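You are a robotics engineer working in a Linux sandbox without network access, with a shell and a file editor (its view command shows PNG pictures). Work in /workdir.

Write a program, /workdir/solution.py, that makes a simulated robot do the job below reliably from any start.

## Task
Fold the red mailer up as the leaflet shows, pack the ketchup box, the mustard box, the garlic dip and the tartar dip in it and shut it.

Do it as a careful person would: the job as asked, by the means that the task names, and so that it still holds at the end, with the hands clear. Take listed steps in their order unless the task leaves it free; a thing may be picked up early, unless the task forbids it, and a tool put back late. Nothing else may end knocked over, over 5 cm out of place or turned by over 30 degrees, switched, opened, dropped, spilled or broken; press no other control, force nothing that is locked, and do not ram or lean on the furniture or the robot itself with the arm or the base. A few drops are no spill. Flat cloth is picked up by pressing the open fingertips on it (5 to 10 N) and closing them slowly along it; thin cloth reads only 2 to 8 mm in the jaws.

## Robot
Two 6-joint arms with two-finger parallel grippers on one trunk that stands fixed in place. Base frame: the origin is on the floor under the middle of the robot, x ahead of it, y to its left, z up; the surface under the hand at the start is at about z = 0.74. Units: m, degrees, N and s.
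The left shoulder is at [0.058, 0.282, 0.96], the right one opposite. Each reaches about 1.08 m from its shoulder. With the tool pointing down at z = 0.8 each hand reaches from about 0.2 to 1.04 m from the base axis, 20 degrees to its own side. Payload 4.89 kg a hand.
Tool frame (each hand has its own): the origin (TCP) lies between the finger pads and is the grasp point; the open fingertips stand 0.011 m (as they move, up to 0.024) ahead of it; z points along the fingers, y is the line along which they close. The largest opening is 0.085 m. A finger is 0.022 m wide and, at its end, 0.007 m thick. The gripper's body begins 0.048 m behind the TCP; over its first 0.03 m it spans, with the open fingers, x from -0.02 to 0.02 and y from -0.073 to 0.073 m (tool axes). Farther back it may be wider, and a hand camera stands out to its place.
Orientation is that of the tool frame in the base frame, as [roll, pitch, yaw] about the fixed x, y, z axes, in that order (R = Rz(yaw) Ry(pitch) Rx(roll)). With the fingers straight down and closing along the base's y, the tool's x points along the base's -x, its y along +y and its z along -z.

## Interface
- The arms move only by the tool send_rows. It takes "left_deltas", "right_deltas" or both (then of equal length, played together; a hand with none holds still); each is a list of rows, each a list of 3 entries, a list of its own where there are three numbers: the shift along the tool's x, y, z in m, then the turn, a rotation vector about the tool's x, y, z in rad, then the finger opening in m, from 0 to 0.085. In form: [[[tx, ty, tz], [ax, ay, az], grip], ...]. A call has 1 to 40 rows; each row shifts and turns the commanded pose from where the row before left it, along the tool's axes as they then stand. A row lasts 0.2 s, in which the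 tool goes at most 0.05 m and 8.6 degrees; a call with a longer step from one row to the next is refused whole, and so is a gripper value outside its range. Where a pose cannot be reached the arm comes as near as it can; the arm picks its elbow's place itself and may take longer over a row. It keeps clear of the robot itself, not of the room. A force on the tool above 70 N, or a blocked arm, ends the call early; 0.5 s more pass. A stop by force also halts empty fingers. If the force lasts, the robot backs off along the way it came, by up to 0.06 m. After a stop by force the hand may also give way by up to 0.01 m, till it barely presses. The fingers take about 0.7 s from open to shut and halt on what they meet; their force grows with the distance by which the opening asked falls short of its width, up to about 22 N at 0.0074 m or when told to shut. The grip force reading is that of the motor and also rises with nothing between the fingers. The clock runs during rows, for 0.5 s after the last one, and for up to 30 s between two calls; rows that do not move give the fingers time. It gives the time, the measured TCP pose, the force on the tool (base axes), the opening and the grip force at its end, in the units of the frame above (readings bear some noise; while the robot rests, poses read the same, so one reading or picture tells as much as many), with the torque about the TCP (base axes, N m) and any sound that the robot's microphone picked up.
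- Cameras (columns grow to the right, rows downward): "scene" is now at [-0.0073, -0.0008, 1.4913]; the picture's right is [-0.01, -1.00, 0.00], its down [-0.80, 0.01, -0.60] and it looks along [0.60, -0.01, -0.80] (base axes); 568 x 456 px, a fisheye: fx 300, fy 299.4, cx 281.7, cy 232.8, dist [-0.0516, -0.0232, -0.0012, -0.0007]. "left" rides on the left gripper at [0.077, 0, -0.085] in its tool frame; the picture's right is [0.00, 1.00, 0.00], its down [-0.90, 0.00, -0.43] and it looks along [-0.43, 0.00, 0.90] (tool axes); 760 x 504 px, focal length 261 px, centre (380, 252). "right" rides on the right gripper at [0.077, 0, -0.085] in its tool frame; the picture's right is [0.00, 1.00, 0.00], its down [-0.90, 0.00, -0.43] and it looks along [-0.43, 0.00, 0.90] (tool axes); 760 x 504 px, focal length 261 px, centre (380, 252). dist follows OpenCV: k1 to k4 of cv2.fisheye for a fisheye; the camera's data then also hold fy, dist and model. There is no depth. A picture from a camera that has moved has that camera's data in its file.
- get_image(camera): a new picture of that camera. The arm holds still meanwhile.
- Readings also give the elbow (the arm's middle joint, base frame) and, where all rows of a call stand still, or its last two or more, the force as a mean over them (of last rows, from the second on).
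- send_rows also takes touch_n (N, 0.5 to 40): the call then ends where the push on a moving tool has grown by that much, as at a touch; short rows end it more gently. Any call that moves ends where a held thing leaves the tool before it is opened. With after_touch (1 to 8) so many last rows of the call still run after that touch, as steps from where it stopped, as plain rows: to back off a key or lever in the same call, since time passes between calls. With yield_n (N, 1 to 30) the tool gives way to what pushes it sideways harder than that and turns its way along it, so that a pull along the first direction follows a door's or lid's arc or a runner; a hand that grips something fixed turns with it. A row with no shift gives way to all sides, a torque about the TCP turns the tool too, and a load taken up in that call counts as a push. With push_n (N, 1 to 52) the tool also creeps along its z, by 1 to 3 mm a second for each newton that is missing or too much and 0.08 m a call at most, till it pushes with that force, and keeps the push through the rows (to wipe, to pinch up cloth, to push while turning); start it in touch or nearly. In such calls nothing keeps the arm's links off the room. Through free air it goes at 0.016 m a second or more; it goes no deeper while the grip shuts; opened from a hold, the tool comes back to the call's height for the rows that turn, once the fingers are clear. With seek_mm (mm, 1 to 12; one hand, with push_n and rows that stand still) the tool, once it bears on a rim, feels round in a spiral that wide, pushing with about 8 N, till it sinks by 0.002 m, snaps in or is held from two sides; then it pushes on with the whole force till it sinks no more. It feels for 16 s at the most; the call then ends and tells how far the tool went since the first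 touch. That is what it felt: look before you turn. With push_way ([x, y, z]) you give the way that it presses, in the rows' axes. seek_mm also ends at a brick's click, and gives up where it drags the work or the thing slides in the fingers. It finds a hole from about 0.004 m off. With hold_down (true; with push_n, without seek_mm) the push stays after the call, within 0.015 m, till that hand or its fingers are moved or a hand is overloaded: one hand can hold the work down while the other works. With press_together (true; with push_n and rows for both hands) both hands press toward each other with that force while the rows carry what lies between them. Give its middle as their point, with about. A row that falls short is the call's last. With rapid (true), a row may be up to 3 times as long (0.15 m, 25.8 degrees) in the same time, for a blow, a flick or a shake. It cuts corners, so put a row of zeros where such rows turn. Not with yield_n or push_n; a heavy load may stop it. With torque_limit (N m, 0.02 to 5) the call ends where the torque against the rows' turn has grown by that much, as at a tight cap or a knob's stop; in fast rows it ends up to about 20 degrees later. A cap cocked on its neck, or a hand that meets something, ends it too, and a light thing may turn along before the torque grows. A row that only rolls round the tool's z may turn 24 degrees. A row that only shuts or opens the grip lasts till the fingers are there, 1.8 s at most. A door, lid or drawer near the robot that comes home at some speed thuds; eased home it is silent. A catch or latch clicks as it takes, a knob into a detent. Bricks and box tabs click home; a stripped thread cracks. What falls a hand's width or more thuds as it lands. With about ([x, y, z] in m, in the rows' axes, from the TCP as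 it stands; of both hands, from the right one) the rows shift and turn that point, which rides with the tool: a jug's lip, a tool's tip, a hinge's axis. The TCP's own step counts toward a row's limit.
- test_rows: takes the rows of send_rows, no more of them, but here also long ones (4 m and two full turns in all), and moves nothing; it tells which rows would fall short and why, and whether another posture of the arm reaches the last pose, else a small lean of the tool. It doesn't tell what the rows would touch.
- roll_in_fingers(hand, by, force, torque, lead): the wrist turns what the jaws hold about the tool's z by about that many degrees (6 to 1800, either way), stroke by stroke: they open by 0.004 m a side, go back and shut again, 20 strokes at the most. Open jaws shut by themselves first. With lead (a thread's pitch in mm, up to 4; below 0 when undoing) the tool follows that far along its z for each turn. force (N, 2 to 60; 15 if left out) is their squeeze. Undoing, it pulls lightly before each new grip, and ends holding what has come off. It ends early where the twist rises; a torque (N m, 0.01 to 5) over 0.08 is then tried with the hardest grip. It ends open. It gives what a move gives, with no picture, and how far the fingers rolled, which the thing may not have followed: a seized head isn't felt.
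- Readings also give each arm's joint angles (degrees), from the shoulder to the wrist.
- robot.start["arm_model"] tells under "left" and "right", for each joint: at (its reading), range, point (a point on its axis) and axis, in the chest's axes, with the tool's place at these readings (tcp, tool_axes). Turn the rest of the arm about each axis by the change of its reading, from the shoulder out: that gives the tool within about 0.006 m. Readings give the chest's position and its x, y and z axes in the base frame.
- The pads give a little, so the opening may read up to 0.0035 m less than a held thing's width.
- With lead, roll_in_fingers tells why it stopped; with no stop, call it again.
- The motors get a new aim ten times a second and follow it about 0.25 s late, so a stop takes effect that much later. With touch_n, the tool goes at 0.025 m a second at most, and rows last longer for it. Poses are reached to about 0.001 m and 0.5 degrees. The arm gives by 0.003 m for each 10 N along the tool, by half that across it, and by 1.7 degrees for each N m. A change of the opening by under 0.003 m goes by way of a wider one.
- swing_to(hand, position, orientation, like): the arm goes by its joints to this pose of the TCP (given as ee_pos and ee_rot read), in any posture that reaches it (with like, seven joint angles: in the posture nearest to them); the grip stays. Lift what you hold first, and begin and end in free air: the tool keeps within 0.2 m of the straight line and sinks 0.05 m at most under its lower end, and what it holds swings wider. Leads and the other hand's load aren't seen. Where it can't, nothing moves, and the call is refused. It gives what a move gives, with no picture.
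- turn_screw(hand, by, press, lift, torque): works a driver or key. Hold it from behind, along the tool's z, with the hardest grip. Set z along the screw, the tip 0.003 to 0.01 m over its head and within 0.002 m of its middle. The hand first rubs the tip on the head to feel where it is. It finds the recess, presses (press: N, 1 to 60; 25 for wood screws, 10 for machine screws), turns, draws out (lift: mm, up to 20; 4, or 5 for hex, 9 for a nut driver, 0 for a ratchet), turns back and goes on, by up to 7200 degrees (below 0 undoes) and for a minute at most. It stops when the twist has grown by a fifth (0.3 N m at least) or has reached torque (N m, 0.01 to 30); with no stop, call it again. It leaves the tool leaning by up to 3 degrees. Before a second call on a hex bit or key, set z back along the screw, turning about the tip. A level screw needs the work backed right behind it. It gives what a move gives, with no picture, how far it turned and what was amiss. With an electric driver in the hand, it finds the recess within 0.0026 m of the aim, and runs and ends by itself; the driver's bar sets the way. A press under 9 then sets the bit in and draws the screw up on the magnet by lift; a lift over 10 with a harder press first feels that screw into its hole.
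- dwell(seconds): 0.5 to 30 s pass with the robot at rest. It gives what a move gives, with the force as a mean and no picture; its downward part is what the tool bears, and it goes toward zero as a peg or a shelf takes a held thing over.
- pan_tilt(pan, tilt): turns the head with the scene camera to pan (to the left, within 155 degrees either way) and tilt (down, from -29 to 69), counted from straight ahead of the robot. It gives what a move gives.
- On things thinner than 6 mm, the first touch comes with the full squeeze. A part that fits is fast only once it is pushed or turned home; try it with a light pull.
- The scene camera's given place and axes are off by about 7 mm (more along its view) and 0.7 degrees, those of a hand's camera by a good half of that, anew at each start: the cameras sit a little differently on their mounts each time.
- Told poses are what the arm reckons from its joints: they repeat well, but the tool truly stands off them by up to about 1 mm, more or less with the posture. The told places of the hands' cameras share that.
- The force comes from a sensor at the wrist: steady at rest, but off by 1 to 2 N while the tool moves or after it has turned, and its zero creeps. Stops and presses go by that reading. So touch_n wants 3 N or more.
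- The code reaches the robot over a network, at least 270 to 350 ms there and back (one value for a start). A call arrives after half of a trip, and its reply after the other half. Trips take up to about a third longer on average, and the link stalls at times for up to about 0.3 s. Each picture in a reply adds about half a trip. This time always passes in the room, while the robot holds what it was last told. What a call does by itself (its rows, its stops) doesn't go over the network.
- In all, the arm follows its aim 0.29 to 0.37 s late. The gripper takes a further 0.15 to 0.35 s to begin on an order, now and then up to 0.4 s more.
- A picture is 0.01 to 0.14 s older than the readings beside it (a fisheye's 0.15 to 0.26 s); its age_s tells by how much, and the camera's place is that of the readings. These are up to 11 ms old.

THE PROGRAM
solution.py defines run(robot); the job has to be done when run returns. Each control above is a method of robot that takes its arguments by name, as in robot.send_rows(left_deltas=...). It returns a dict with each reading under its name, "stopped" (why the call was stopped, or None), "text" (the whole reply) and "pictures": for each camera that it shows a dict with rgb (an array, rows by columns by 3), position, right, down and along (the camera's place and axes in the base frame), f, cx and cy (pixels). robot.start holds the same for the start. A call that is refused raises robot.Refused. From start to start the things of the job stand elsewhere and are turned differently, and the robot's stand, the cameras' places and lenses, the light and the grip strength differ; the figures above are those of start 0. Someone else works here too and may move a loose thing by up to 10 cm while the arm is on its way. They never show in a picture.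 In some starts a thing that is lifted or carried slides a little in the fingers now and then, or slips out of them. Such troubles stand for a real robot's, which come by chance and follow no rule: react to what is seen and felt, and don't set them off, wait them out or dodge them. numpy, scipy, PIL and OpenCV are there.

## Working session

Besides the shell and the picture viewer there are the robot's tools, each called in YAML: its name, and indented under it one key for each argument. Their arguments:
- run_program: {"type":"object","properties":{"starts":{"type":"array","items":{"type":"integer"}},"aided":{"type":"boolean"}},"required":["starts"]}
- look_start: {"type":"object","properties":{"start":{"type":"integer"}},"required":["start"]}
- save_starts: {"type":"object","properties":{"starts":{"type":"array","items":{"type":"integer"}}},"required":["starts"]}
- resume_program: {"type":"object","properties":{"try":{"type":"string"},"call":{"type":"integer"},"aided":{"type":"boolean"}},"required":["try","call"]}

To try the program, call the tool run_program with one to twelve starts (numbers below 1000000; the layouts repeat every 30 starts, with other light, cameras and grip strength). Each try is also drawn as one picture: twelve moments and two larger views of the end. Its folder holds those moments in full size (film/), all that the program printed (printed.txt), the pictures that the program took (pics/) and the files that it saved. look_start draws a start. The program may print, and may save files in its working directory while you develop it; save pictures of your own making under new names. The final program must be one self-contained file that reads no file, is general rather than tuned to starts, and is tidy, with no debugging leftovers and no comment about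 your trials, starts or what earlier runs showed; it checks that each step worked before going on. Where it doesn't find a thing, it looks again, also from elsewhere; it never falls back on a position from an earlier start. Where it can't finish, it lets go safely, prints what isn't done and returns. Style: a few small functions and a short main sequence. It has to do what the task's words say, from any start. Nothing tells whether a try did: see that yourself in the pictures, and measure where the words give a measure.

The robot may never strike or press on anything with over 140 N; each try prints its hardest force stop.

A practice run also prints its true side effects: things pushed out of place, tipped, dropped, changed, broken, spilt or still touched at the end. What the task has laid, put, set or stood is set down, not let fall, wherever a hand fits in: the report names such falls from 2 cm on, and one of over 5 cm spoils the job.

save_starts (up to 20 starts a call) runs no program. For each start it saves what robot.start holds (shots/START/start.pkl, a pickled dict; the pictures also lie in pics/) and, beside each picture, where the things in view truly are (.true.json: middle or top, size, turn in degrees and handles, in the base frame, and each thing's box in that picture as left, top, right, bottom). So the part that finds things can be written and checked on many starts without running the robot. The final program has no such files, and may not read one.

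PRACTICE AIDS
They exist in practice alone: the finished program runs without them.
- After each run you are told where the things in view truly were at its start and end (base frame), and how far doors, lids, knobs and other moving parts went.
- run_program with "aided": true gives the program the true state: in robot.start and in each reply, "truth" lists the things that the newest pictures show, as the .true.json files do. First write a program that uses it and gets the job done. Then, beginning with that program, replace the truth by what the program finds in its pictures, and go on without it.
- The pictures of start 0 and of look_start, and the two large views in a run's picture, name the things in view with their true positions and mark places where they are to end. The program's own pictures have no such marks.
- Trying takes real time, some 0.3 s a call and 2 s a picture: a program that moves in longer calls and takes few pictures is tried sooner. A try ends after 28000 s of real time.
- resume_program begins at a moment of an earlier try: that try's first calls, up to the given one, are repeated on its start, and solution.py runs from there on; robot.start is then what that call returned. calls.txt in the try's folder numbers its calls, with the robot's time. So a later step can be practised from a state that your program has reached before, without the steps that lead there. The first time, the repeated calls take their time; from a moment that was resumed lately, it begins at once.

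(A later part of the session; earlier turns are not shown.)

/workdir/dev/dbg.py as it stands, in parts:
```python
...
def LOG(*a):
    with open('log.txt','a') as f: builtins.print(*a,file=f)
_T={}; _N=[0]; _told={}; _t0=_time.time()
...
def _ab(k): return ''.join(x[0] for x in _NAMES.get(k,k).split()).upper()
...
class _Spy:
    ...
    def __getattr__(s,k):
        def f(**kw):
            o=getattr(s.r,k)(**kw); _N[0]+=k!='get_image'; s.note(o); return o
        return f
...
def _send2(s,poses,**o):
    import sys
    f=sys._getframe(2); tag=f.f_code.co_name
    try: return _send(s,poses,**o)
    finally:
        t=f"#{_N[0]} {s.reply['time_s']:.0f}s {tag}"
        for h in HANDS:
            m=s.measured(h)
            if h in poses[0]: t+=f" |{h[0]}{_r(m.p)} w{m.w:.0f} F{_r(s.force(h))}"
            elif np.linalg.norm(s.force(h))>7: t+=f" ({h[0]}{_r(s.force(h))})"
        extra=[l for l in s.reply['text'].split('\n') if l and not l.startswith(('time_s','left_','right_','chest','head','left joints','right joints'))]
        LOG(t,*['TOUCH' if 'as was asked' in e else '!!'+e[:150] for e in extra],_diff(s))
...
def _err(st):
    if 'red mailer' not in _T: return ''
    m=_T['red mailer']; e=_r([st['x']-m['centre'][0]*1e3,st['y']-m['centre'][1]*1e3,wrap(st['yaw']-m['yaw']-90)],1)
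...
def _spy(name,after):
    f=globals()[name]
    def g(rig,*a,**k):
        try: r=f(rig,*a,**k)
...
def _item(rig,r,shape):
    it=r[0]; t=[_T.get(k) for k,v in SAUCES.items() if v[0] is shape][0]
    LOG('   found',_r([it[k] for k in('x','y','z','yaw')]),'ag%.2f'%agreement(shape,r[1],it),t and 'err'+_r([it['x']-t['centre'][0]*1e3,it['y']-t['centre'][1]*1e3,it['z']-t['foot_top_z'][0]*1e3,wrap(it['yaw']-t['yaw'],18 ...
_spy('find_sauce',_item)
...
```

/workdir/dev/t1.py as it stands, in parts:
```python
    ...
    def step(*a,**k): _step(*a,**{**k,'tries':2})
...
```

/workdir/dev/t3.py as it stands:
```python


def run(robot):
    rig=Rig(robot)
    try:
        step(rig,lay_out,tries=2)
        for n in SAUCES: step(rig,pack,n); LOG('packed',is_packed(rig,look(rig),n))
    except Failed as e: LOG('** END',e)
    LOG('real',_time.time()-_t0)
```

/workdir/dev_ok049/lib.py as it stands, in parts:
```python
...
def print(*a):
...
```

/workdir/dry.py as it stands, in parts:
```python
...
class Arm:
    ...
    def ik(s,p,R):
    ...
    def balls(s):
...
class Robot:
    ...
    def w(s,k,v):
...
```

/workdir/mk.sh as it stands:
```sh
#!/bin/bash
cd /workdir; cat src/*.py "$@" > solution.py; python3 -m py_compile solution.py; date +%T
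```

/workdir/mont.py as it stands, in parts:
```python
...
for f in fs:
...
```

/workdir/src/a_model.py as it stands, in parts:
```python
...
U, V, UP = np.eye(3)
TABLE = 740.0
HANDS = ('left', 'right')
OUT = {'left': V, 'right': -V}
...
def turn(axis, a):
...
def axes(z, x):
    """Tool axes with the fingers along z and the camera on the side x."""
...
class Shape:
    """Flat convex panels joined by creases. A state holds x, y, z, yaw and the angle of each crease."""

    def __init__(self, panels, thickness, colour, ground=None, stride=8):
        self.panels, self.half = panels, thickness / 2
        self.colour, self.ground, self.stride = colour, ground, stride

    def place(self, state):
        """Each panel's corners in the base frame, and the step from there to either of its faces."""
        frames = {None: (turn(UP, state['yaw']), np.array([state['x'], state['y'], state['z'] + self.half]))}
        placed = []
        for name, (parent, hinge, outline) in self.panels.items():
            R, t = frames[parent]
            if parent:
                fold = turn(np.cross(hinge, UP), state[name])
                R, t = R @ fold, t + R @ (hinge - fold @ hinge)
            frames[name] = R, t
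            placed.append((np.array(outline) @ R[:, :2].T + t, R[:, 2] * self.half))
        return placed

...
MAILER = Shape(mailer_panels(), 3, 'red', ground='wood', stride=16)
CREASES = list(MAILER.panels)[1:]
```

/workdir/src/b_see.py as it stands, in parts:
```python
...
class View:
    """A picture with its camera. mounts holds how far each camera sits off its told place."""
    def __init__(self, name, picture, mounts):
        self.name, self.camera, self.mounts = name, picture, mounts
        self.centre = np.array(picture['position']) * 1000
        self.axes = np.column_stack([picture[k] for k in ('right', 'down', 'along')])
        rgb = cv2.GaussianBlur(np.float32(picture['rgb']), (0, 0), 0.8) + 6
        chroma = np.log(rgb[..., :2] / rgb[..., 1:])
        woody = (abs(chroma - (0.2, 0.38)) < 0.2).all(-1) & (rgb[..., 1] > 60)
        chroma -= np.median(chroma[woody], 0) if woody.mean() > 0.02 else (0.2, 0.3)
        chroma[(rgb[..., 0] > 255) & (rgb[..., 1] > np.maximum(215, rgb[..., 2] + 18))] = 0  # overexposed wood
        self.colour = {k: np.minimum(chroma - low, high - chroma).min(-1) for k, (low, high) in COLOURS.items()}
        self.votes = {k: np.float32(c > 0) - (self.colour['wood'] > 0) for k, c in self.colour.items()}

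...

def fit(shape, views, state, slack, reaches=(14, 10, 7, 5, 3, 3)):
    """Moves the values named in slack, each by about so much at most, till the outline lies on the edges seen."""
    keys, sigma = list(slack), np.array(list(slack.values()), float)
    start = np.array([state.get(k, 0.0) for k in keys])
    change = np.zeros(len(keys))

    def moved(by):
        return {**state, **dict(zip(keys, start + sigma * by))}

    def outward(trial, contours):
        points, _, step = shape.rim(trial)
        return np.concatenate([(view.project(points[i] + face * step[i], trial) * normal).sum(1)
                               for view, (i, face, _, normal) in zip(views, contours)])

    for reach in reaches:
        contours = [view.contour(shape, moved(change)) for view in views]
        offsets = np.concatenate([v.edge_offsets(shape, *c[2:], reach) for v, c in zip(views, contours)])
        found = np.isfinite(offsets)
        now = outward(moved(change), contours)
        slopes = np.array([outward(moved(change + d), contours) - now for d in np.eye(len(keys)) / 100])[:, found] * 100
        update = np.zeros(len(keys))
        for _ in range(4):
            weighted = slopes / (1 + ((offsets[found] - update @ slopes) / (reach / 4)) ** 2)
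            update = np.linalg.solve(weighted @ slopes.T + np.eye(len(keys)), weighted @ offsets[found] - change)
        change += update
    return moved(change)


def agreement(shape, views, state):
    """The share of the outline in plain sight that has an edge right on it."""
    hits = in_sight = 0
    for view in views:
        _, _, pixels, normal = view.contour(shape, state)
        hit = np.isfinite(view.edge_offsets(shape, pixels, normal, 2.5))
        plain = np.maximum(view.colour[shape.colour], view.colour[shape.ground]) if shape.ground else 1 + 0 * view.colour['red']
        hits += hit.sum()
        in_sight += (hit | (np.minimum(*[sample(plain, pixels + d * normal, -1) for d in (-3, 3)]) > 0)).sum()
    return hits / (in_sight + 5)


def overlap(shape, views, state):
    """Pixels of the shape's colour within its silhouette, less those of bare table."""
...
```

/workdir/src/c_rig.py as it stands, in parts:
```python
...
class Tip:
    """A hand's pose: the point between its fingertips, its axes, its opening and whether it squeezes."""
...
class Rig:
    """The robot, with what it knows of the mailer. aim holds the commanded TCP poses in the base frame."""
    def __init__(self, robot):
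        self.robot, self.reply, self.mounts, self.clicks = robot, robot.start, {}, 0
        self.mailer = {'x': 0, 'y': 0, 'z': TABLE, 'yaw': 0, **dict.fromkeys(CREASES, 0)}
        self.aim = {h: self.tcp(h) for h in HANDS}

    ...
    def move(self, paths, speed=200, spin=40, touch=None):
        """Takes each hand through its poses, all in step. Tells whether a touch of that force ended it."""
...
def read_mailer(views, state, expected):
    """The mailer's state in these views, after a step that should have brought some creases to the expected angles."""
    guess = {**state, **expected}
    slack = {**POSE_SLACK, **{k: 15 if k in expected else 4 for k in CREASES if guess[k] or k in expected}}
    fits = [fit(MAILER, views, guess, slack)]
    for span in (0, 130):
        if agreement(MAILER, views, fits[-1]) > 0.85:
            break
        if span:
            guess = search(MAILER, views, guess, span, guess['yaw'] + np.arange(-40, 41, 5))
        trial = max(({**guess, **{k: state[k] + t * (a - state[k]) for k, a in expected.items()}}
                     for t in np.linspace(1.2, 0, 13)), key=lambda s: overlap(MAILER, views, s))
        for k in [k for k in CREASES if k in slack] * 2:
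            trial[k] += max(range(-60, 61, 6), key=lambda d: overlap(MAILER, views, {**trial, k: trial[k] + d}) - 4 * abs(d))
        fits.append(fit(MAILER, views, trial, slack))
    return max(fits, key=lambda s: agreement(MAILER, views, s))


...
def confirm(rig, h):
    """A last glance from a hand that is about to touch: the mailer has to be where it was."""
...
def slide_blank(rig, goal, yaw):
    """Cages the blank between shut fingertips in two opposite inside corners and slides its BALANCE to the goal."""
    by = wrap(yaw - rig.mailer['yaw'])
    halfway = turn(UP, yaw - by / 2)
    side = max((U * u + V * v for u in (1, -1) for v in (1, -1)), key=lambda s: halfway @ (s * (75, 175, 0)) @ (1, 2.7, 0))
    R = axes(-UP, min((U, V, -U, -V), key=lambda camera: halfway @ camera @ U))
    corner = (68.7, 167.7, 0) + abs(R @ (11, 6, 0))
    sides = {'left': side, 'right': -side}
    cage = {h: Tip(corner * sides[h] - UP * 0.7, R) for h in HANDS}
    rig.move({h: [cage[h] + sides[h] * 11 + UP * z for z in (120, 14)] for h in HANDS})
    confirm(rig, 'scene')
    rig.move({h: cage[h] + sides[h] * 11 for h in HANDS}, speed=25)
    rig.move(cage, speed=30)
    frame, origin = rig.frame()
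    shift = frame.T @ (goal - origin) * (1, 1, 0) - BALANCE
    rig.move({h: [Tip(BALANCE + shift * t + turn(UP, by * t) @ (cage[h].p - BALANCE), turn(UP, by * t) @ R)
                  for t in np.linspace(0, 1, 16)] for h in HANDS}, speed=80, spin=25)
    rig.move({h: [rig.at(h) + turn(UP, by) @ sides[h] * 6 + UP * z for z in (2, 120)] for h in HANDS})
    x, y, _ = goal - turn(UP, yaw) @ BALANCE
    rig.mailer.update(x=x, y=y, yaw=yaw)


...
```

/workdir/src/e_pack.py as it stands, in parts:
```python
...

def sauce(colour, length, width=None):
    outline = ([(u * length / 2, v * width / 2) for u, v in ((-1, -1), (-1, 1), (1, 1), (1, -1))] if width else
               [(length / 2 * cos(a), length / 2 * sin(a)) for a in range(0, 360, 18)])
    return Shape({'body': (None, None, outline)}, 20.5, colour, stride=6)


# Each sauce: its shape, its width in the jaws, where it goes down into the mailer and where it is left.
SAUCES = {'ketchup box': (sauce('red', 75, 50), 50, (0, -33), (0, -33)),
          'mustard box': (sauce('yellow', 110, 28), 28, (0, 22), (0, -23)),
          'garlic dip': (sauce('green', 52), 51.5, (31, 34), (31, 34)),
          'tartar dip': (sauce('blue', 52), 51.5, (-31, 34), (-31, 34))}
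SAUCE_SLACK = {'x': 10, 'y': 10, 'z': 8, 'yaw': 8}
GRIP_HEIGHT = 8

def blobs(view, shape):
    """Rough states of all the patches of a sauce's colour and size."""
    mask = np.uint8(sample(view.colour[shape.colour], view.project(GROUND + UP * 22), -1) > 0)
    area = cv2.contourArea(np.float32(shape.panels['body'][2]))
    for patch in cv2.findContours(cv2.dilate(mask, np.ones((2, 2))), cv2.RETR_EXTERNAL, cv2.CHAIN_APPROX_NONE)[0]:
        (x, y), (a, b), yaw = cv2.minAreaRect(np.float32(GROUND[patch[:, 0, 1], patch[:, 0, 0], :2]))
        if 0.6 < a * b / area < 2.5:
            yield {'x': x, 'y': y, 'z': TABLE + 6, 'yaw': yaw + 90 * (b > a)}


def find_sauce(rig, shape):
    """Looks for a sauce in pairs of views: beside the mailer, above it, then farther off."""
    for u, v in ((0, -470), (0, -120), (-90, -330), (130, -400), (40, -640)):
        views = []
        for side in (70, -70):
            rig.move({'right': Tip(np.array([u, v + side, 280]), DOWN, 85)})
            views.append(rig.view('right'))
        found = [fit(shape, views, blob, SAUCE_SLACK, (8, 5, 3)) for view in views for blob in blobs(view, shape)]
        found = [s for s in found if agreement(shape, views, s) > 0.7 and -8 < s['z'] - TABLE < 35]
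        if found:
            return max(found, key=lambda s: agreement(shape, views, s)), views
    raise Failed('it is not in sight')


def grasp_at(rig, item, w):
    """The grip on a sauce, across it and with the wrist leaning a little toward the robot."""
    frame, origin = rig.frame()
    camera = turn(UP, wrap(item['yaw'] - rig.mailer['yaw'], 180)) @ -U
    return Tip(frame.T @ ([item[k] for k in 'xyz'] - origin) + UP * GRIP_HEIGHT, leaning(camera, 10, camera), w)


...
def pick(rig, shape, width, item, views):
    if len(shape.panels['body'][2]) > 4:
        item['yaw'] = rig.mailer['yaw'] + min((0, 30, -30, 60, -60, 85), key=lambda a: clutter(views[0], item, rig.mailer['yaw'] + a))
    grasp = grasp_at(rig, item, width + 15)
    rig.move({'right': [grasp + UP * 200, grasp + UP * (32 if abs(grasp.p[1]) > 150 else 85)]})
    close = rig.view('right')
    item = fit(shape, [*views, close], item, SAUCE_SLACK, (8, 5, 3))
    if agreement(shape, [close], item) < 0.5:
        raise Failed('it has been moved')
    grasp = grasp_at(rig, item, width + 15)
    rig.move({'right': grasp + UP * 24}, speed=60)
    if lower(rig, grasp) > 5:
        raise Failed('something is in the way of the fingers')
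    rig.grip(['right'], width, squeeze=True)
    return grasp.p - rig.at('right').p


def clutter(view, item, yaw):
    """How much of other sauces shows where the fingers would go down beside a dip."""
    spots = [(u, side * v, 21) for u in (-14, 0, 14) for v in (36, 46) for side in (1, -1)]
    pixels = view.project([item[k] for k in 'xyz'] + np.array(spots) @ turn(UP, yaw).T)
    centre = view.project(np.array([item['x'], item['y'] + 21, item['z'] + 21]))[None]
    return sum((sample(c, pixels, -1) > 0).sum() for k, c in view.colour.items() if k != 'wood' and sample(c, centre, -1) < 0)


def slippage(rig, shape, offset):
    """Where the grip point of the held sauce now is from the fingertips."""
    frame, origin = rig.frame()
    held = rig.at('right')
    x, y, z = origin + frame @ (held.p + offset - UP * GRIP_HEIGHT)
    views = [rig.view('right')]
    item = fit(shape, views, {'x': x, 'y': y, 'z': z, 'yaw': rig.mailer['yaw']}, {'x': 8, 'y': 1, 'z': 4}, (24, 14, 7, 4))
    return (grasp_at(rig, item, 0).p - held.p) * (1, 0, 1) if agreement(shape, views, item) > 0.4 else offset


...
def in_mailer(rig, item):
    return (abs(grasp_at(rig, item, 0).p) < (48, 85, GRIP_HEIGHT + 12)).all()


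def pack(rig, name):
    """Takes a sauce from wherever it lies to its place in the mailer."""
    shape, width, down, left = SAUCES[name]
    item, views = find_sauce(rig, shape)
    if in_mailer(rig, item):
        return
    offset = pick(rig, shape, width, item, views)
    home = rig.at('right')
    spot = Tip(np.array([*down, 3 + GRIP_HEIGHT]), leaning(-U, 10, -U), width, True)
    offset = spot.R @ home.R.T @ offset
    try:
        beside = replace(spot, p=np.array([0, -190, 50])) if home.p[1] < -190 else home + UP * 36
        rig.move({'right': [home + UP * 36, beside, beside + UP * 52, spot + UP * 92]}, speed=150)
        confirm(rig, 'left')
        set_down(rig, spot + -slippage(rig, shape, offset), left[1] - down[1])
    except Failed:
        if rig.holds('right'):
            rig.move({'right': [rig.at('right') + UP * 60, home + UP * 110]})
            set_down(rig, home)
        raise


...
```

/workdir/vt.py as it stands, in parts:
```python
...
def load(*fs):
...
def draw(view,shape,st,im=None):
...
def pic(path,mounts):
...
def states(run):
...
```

```bash
cd /workdir && cat dry.py; cat > dev/t4.py <<'E'


def run(robot):
    rig=Rig(robot)
    try: step(rig,lay_out,tries=2)
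    except Failed as e: LOG('** END',e)
E
./mk.sh dev/dbg.py dev/t4.py; nproc; seq 0 29 | xargs -P 8 -n 4 python3 dry2.py 2>&1 | cut -c1-200
```

```text
"""kinematic dry run: dry.py [start] ; warns on reach, limits, arm-arm distance"""
import sys,pickle,json,copy,os,runpy,numpy as np
from scipy.spatial.transform import Rotation as Rot
class Arm:
    def __init__(s,m,chest,q):
        s.m={k:np.array(v,float) for k,v in m.items()}; s.c=np.array(chest); s.q=np.array(q,float)
    def fk(s,q):
        m=s.m; R=np.eye(3); t=s.c.copy(); pts=[]; ax=[]
        for i in range(7):
            pts.append(R@m['point'][i]+t); ax.append(R@m['axis'][i])
            Ri=Rot.from_rotvec(m['axis'][i]*np.radians(q[i]-m['at'][i])).as_matrix()
            t=t+R@(m['point'][i]-Ri@m['point'][i]); R=R@Ri
        return R@m['tcp']+t,R@m['tool_axes'].T,np.array(pts),np.array(ax)
    def ik(s,p,R):
        for _ in range(12):
            p0,R0,pts,ax=s.fk(s.q); e=np.r_[p-p0,0.3*Rot.from_matrix(R@R0.T).as_rotvec()]
            if np.linalg.norm(e)<3e-4: break
            J=np.c_[np.cross(ax,p0-pts),0.3*ax].T
            s.q=np.clip(s.q+np.degrees(J.T@np.linalg.solve(J@J.T+1e-5*np.eye(6),e)).clip(-15,15),*s.m['range'].T)
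        s.pts=pts; s.p=p0; s.R=R0
        return np.linalg.norm(e)
    def balls(s):
        P=s.pts; z=s.R[:,2]; up=P[1]+(P[3]-P[0]); up=P[3]+(P[1]-P[0])*0.95
        w2=s.p-z*0.242
        segs=[(P[1],up,.06),(P[3],P[4],.05),(P[4],P[5],.05),(P[5],w2,.05),(w2,s.p-z*0.09,.045)]
        return np.array([np.r_[a+(b-a)*t,r] for a,b,r in segs for t in np.linspace(0,1,7)])
class Robot:
    class Refused(Exception): pass
    def __init__(s,n):
        s.start=pickle.load(open(f'/workdir/shots/{n}/start.pkl','rb')); s.start['truth']=json.load(open(f'/workdir/shots/{n}/pics/000_scene.true.json'))['things']
        s.r=dict(s.start); s.r['text']=''; s.n=0
        s.arm={h:Arm(s.r['arm_model'][h],s.r['chest position'],s.r[h+'_joint angles']) for h in ('left','right')}
        s.pose={h:(np.array(s.r[h+'_ee_pos']),Rot.from_euler('xyz',s.r[h+'_ee_rot'],degrees=True).as_matrix()) for h in s.arm}
        for h in s.arm: s.arm[h].ik(*s.pose[h])
    def out(s,dt):
        s.n+=1; s.r['time_s']+=dt+0.4
        for h,(p,R) in s.pose.items(): s.r[h+'_ee_pos']=p.tolist(); s.r[h+'_ee_rot']=Rot.from_matrix(R).as_euler('xyz',degrees=True).tolist(); s.r[h+'_joint angles']=s.arm[h].q.round().tolist()
        return dict(s.r)
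    def send_rows(s,left_deltas=None,right_deltas=None,**kw):
        rows={h:r for h,r in (('left',left_deltas),('right',right_deltas)) if r}; N=len(next(iter(rows.values()))); warn={}
        assert 1<=N<=40 and all(len(r)==N for r in rows.values()); json.dumps(rows)
        for i in range(N):
            for h,r in rows.items():
                t,a,w=r[i]; assert np.linalg.norm(t)<=0.05 and np.linalg.norm(a)<=np.radians(8.6) and 0<=w<=0.085,r[i]
                p,R=s.pose[h]; s.pose[h]=(p+R@t,R@Rot.from_rotvec(a).as_matrix()); s.r[h+'_width']=w or getattr(s,'held',0.003)
                e=s.arm[h].ik(*s.pose[h])
                if e>0.004: s.w(h[0]+'.reach',-e)
                b=s.arm[h].balls()[7:]; p,R=s.pose[h]
                if (b[7:,0]-b[7:,3]).min()<0.15: s.w(h[0]+'.trunk',(b[7:,0]-b[7:,3]).min()-0.15)
                b=np.vstack([b,np.r_[p+R@[.077,0,-.085],.025],np.r_[p+R@[0,w/2+.01,-.04],.022],np.r_[p+R@[0,-w/2-.01,-.04],.022],np.r_[p,.02]])
                d=s.wall-(b[:,0]+b[:,3]).max()
                if d<0.03: s.w(h[0]+'.wall',d)
                if s.leaf:
                    q=(b[:,:3]-[*s.leaf['centre'][:2],.74])@Rot.from_euler('z',s.leaf['yaw']+90,degrees=True).as_matrix()
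                    face=np.maximum((abs(q[:,0])-.0965)*.94+q[:,2]*.342,q[:,2]-.265)
                    d=(np.hypot(np.maximum(face,0),np.maximum(abs(q[:,1])-.21,0))-b[:,3]).min()
                    if d<0.03: s.w(h[0]+'.leaf',d)
            A,B=s.arm['left'].balls(),s.arm['right'].balls()
            d=(np.linalg.norm(A[:,None,:3]-B[None,:,:3],axis=2)-A[:,None,3]-B[None,:,3]).min()
            if d<0.02: s.w('arms',d)
        return s.out(N*0.2+0.5)
    def w(s,k,v):
        f=sys._getframe(); names=[]
        while f: names.append(f.f_code.co_name); f=f.f_back
        nm=names[names.index('step')-1] if 'step' in names else names[names.index('run')-1]
        d=s.warn.setdefault(nm,{}); d[k]=min(d.get(k,999),round(v*1000))
    def get_image(s,camera): r=s.out(0.1); r['pictures']=s.start['pictures']; return r
    def pan_tilt(s,**k): return s.out(1)
    def dwell(s,seconds): return s.out(seconds)
if __name__=='__main__':
    os.makedirs('/tmp/dry',exist_ok=True); os.chdir('/tmp/dry'); open('log.txt','w')
    m=runpy.run_path('/workdir/solution.py'); m['Rig'].need=lambda *a:None
    for n in sys.argv[1:] or ['9']:
        r=Robot(n); m['run'](r); print('dry',n,'ok: calls',r.n,'time',round(r.r['time_s']))
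00:54:29
2
28 [] calls 25 t 47 []
     lay_out {'arms': 8}
29 [] calls 20 t 34 []
8 ['[443.0,228.9,52.4]', '[569.8,299.7,117.7]'] calls 20 t 34 []
9 ['[482.1,185.8,4.7]', '[497.7,199.0,142.6]'] calls 20 t 34 []
10 ['[475.4,339.2,35.8]', '[377.4,188.0,-0.5]'] calls 20 t 34 []
11 ['[492.3,244.6,3.2]', '[466.7,239.6,-16.0]'] calls 20 t 34 []
16 [] calls 20 t 34 []
17 [] calls 20 t 34 []
18 [] calls 20 t 34 []
19 ['[492.3,244.6,3.2]', '[466.7,239.6,-16.0]'] calls 20 t 34 []
0 [] calls 20 t 34 []
1 [] calls 20 t 35 []
2 [] calls 20 t 35 []
3 ['[492.3,244.6,3.2]', '[466.7,239.6,-16.0]'] calls 20 t 37 []
24 [] calls 20 t 34 []
25 [] calls 20 t 35 []
26 [] calls 20 t 34 []
     lay_out {'r.trunk': -10}
27 ['[492.3,244.6,3.2]', '[466.7,239.6,-16.0]'] calls 20 t 34 []
20 [] calls 20 t 34 []
21 [] calls 20 t 34 []
22 [] calls 20 t 34 []
23 ['[492.3,244.6,3.2]', '[466.7,239.6,-16.0]'] calls 20 t 34 []
     lay_out {'r.leaf': 30}
12 [] calls 20 t 34 []
13 [] calls 25 t 53 []
     lay_out {'r.leaf': 6, 'l.trunk': -9}
14 [] calls 20 t 34 []
15 ['[492.3,244.6,3.2]', '[466.7,239.6,-16.0]'] calls 20 t 35 []
4 [] calls 20 t 35 []
5 [] calls 20 t 35 []
6 [] calls 20 t 34 []
7 ['[492.3,244.6,3.2]', '[466.7,239.6,-16.0]'] calls 20 t 34 []
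```

```bash
cd /workdir && cat > /tmp/a.py <<'E'
import sys; sys.path.insert(0,'/workdir')
import dry,numpy as np
from dry import Rot
np.set_printoptions(precision=3,suppress=True)
r=dry.Robot(5)
for h,p in (('left',(.587,.483,.884)),('right',(.278,.209,.886))):
    a=r.arm[h]; p0,R0=r.pose[h]
    for t in np.linspace(0,1,20): a.ik(p0+(np.array(p)-p0)*t,Rot.from_euler('z',-23*t,degrees=True).as_matrix()@R0)
    print(h,a.q); print(a.pts)
A,B=r.arm['left'].balls(),r.arm['right'].balls()
D=np.linalg.norm(A[:,None,:3]-B[None,:,:3],axis=2)-A[:,None,3]-B[None,:,3]; i,j=np.unravel_index(D.argmin(),D.shape); print(D.min(),i,j,A[i],B[j])
E
python3 /tmp/a.py; ls runs/053_start5/film; python3 mont.py 053_start5 2 1 'film/*0[34]*'
```

```text
left [-21.412  14.685   0.    114.031 128.711  89.998 -44.416]
[[0.06  0.42  0.96 ]
 [0.11  0.292 0.96 ]
 [0.11  0.292 0.96 ]
 [0.163 0.453 1.371]
 [0.447 0.565 1.126]
 [0.494 0.446 1.126]
 [0.587 0.483 1.026]]
right [ 59.25   30.281   0.     90.255 120.531  89.996  82.255]
[[ 0.06  -0.42   0.96 ]
 [-0.059 -0.349  0.96 ]
 [-0.059 -0.349  0.96 ]
 [ 0.163 -0.232  1.327]
 [ 0.336  0.058  1.128]
 [ 0.227  0.123  1.128]
 [ 0.278  0.209  1.028]]
0.05037412360747111 3 27 [0.16  0.311 1.166 0.06 ] [0.278 0.209 1.128 0.05 ]
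00_0s.png
01_4s.png
02_4s.png
03_11s.png
04_17s.png
05_22s.png
06_22s.png
07_23s.png
08_29s.png
09_36s.png
10_36s.png
11_36s.png
(1280, 400) 2
```

View /workdir/pics/a.png

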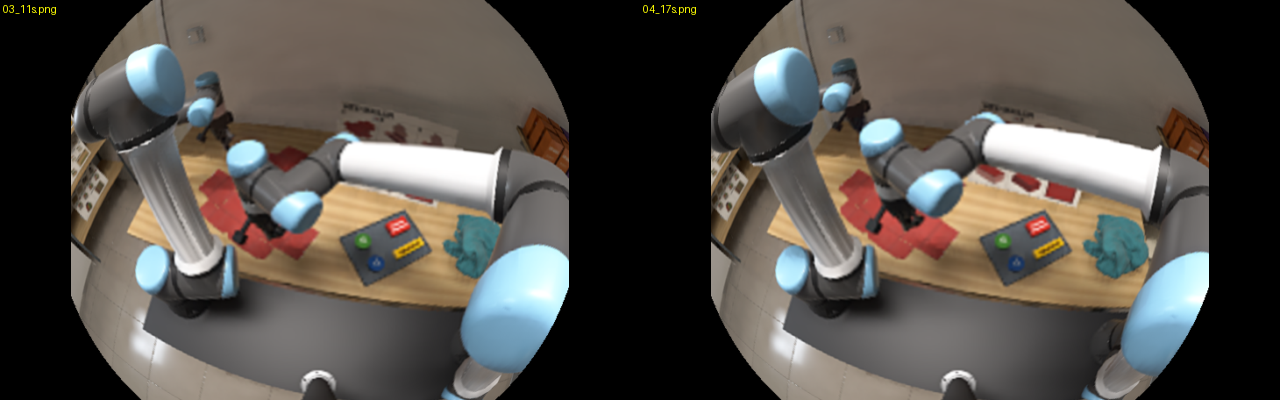

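```bash
cd /workdir && python3 - <<'E'
import re
s=open('dry.py').read()
s=s.replace("return np.array([np.r_[a+(b-a)*t,r] for a,b,r in segs for t in np.linspace(0,1,7)])","return np.array([np.r_[a+(b-a)*t,r] for a,b,r in segs for t in np.linspace(0,1,7)]+[np.r_[s.p+s.R@[.077,0,-.085],.025]])")
s=s.replace("            if d<0.02: s.w('arms',d)\n","""            if d<0.02: s.w('arms',d)
            for h,X,Y in (('l',A,B),('r',B,A)):
                d=(np.linalg.norm(X[:,:3]-Y[0,:3],axis=1)-X[:,3]).min()-.088
                if d<0.03: s.w(h+'.shoulder',d)
""")
open('dry.py','w').write(s)
s=open('dry2.py').read()
s=s.replace("os.makedirs('/tmp/dry',exist_ok=True); os.chdir('/tmp/dry')","D=f'/tmp/dry{sys.argv[1]}'; os.makedirs(D,exist_ok=True); os.chdir(D)")
open('dry2.py','w').write(s)

def sub(f,*pairs):
    s=open('src/'+f).read()
    for a,b in zip(pairs[::2],pairs[1::2]):
        assert s.count(a)==1,(f,a,s.count(a)); s=s.replace(a,b)
    open('src/'+f,'w').write(s)
open('ed.py','w').write('''def sub(f,*pairs):
    f=f if '/' in f else 'src/'+f
    s=open(f).read()
    for a,b in zip(pairs[::2],pairs[1::2]):
        assert s.count(a)==1,(f,a,s.count(a)); s=s.replace(a,b)
    open(f,'w').write(s)
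''')
sub('a_model.py',"A state holds x, y, z, yaw and the angle of each crease.","A state holds x, y, the top's z, yaw and each crease's angle.","state['z'] + self.half","state['z'] - self.half")
sub('b_see.py',"chroma[(rgb[..., 0] > 255) & (rgb[..., 1] > np.maximum(215, rgb[..., 2] + 18))] = 0  # overexposed wood",
"red, green, blue = cv2.split(rgb)\n        chroma[(red > 255) & (green > np.maximum(215, blue + 18)) & (blue > 120)] = 0  # overexposed wood",
'''def fit(shape, views, state, slack, reaches=(14, 10, 7, 5, 3, 3)):
    """Moves the values named in slack, each by about so much at most, till the outline lies on the edges seen."""''',
'''def fit(shape, views, state, slack, reaches=(14, 10, 7, 5, 3, 3)):
    """Moves the values named in slack, the more readily the more slack they have, till the outline lies on the edges seen."""''',
"def agreement(shape, views, state):","def agreement(shape, views, state, reach=2.5):","pixels, normal, 2.5))","pixels, normal, reach))")
sub('c_rig.py',"'z': TABLE, 'yaw'","'z': TABLE + 3, 'yaw'",
"15 if k in expected else 4","2 if k in expected else 0.4",
'''            trial[k] += max(range(-60, 61, 6), key=lambda d: overlap(MAILER, views, {**trial, k: trial[k] + d}) - 4 * abs(d))''',
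'''            angles = guess[k] + np.arange(-120, 61, 6)
            trial[k] = max(angles, key=lambda a: overlap(MAILER, views, {**trial, k: a}) - 4 * abs(a - guess[k]))''',
'''    R = axes(-UP, min((U, V, -U, -V), key=lambda camera: halfway @ camera @ U))
    corner = (68.7, 167.7, 0) + abs(R @ (11, 6, 0))
    sides = {'left': side, 'right': -side}
    cage = {h: Tip(corner * sides[h] - UP * 0.7, R) for h in HANDS}
    rig.move({h: [cage[h] + sides[h] * 11 + UP * z for z in (120, 14)] for h in HANDS})
    confirm(rig, 'scene')
    rig.move({h: cage[h] + sides[h] * 11 for h in HANDS}, speed=25)
''','''    sides = {'left': side, 'right': -side}
    R = {h: axes(-UP, max((U, V, -U, -V), key=lambda camera: halfway @ camera @ OUT[h])) for h in HANDS}
    cage = {h: Tip(((71, 170, 0) + abs(R[h] @ (11, 6, 0))) * sides[h] - UP * 0.7, R[h]) for h in HANDS}
    rig.move({h: [cage[h] + sides[h] * 10 + UP * z for z in (120, 14)] for h in HANDS})
    confirm(rig, 'scene')
    rig.move({h: cage[h] + sides[h] * 10 for h in HANDS}, speed=25)
''',"turn(UP, by * t) @ R)","turn(UP, by * t) @ R[h])","speed=80, spin=25)","speed=60, spin=15)")
sub('e_pack.py','''def sauce(colour, length, width=None):''','''def sauce(colour, height, length, width=None):''',"outline)}, 20.5, colour","outline)}, height, colour",
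"sauce('red', 75","sauce('red', 20, 75","sauce('yellow', 110","sauce('yellow', 21, 110","sauce('green', 52","sauce('green', 16, 52","sauce('blue', 52","sauce('blue', 16, 52",
"GRIP_HEIGHT = 8","GRIP_DEPTH = 12.5","'z': TABLE + 6,","'z': TABLE + 26,","-8 < s['z'] - TABLE < 35","12 < s['z'] - TABLE < 55",
"- origin) + UP * GRIP_HEIGHT,","- origin) - UP * GRIP_DEPTH,","agreement(shape, [close], item) < 0.5","agreement(shape, [close], item, 5) < 0.45",
"(u, side * v, 21)","(u, side * v, 0)","item['z'] + 21]","item['z']]","offset - UP * GRIP_HEIGHT","offset + UP * GRIP_DEPTH",
"agreement(shape, views, item) > 0.4","agreement(shape, views, item, 5) > 0.4","GRIP_HEIGHT + 12)","20)","3 + GRIP_HEIGHT]","23.5 - GRIP_DEPTH]")
sub('../dev/dbg.py',"t['foot_top_z'][0]","t['foot_top_z'][1]","_N[0]+=k!='get_image'","_N[0]+=1","'right joints'))]","'right joints','stops so far'))]")
sub('../vt.py',"z=740.","z=743.")
E
cat >> dev/dbg.py <<'E'
_read=read_mailer
def read_mailer(views,state,expected):
    import pickle
    pics=[(v.name,{**v.camera,'rgb':cv2.imencode('.png',np.asarray(v.camera['rgb']))[1]}) for v in views]
    with open(f'look{_N[0]:03d}.pkl','wb') as f: pickle.dump((pics,dict(views[0].mounts),dict(state),dict(expected),dict(_T)),f)
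    return _read(views,state,expected)
_spy('pack',lambda *a:None)
E
./mk.sh dev/dbg.py dev/t4.py; seq 0 29 | xargs -P 2 -n 15 python3 dry2.py 2>&1 | grep -B1 lay_out| cut -c1-200
```

```text
00:55:55
23 ['[422.8,253.9,13.6]'] calls 20 t 37 []
     lay_out {'r.leaf': 30}
--
26 ['[355.9,229.9,-4.5]'] calls 20 t 37 []
     lay_out {'r.trunk': -7}
--
28 ['[569.8,299.7,117.7]'] calls 25 t 55 []
     lay_out {'arms': 10}
--
8 ['[443.0,228.9,52.4]'] calls 20 t 41 []
     lay_out {'l.trunk': -2}
--
13 ['[497.7,199.0,142.6]'] calls 25 t 57 []
     lay_out {'r.leaf': 6, 'l.trunk': -16}
```

```bash
cd /workdir && cat > /tmp/conv.py <<'E'
import sys,pickle; sys.path.insert(0,'/workdir')
import vt,glob; vt.load(*sorted(glob.glob('src/*.py'))); from vt import *
run='runs/053_start9'; S=states(run)
H=HANDS
E=[{'flap':48},{'back':81,'lid':-21,'flap':38,**{f'{h} back ear':-32 for h in H}},{'front':42},{'front':85,**{f'{h} front ear':-35 for h in H}}]
E+=[{f'{h} front ear':84,f'{h} back ear':84} for h in ('left','right','right')]
for h in H: E+=[{f'{h} inner':41},{f'{h} outer':43,f'{h} inner':29},{f'{h} outer':90,f'{h} top':80,f'{h} inner':100,'front':84,'back':84}]
E+=[{}]*4+[{'lid':51,'back':87,'left wing':88,'right wing':88}]
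P=[(44,46),(65,66),(81,82),(95,96),(111,112),(127,128),(139,140),(155,156),(167,168),(192,193),(207,208),(219,220),(243,244),(265,266),(286,287),(317,318),(338,339),(357,358)]
for i,(e,p) in enumerate(zip(E,P)):
    vs=[pic(f'{run}/pics/{a:03d}_{h}',S[i+2][2]) for a,h in zip(p,H)]
    pics=[(v.name,{**v.camera,'rgb':cv2.imencode('.png',v.camera['rgb'])[1]}) for v in vs]
    pickle.dump((pics,S[i+2][2],{**S[i+1][1],'z':743},e,S[i+2][3]),open(f'{run}/look{p[1]:03d}.pkl','wb'))
E
python3 /tmp/conv.py
cat > rl.py <<'E'
"""replay looks: rl.py run [draw numbers]"""
import sys,pickle,glob,time,vt
vt.load(*sorted(glob.glob('src/*.py')),'dev/dbg.py'); from vt import *
run=(glob.glob(f'runs/{sys.argv[1]}')+glob.glob(f'runs/{sys.argv[1]}_*'))[0]; st=None; ims=[]
for f in sorted(glob.glob(run+'/look*.pkl')):
    n=int(f[-7:-4])
    if sys.argv[2:] and str(n) not in sys.argv[2:]: continue
    pics,mounts,state,exp,T=pickle.load(open(f,'rb')); vt._T.clear(); vt._T.update(T)
    vs=[View(k,{**c,'rgb':cv2.imdecode(c['rgb'],1)},mounts) for k,c in pics]
    if st and not sys.argv[2:]: state={**state,**{k:st[k] for k in CREASES}}
    t=time.time(); st=vt._read(vs,state,exp)
    print(n,'%.1fs ag%.2f'%(time.time()-t,agreement(MAILER,vs,st)),' '.join(f'{vt._ab(k)}{st[k]:.0f}' for k in exp),vt._err(st))
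    ims.append(np.hstack([draw(v,MAILER,st) for v in vs]))
if sys.argv[2:]: cv2.imwrite('pics/a.png',np.vstack(ims))
E
python3 rl.py 053_start9; ./mk.sh dev/dbg.py dev/t3.py
```

```text
46 0.1s ag0.95 TF52 err[1.3,1.4,-0.1] TF+4
66 0.2s ag0.92 BW78 L-15 TF38 LBE-23 RBE-23 err[1.4,0.5,0.0] 
82 0.2s ag0.92 FW44 err[0.8,1.1,0.5] 
96 0.2s ag0.87 FW87 LFE-37 RFE-37 err[0.2,0.8,0.3] FW+4
112 3.8s ag0.78 LFE84 LBE85 err[1.6,0.9,0.3] FW+5
128 3.4s ag0.82 RFE84 RBE84 err[0.3,0.7,-0.4] FW+3 BW+3 L-4 TF-108
140 3.4s ag0.81 RFE84 RBE84 err[0.3,0.9,-0.4] FW+3 BW+3 L-3 TF-108 RFE-3
156 3.9s ag0.81 LIW36 err[0.5,0.5,0.6] L-3 TF-108 RFE-3
168 4.2s ag0.75 LOW42 LIW30 err[0.7,0.5,-0.4] TF-108 LOW+6 LIW-7 RFE+9
193 2.3s ag0.91 LOW90 LWT80 LIW100 FW115 BW83 err[0.4,1.1,0.6] FW+29 L+4 TF-48 LBE-5 LWT-3 LIW+4 RFE+9 RBE+8
208 0.3s ag0.87 RIW35 err[1.2,0.8,0.4] FW+29 L+4 TF-48 LBE-5 LWT-3 LIW+4 RFE+9 RBE+8 ROW-5
220 2.8s ag0.85 ROW38 RIW38 err[0.4,0.9,0.3] FW+35 L+4 TF-12 LBE-5 LWT+3 LIW+4 RFE+9 RBE+7
244 0.3s ag0.87 ROW89 RWT80 RIW100 FW89 BW83 err[1.0,1.2,-0.0] FW+4 L+4 TF-12 LBE-5 LWT+3 LIW+4 RFE+6
266 0.3s ag0.85  err[1.2,1.2,-0.0] FW+4 L+4 TF-12 LBE-5 LWT+3 LIW+4 RFE+6
287 0.3s ag0.88  err[1.6,1.5,0.0] FW+4 L+4 TF-12 LBE-5 LWT+3 LIW+4 RFE+6
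318 0.3s ag0.89  err[1.4,1.6,0.1] FW+4 L+4 TF-12 LBE-5 LWT+3 LIW+4 RFE+6
339 0.3s ag0.86  err[1.4,1.4,0.1] FW+4 L+4 TF-12 LBE-5 LWT+3 LIW+4 RFE+6
358 6.7s ag0.79 L62 BW85 LLW88 RLW88 err[-0.7,-1.1,0.3] FW+4 L+4 TF-18 LBE-5 LOW-6 LWT+8 LIW+3 RFE+6 ROW+5
00:57:38
```

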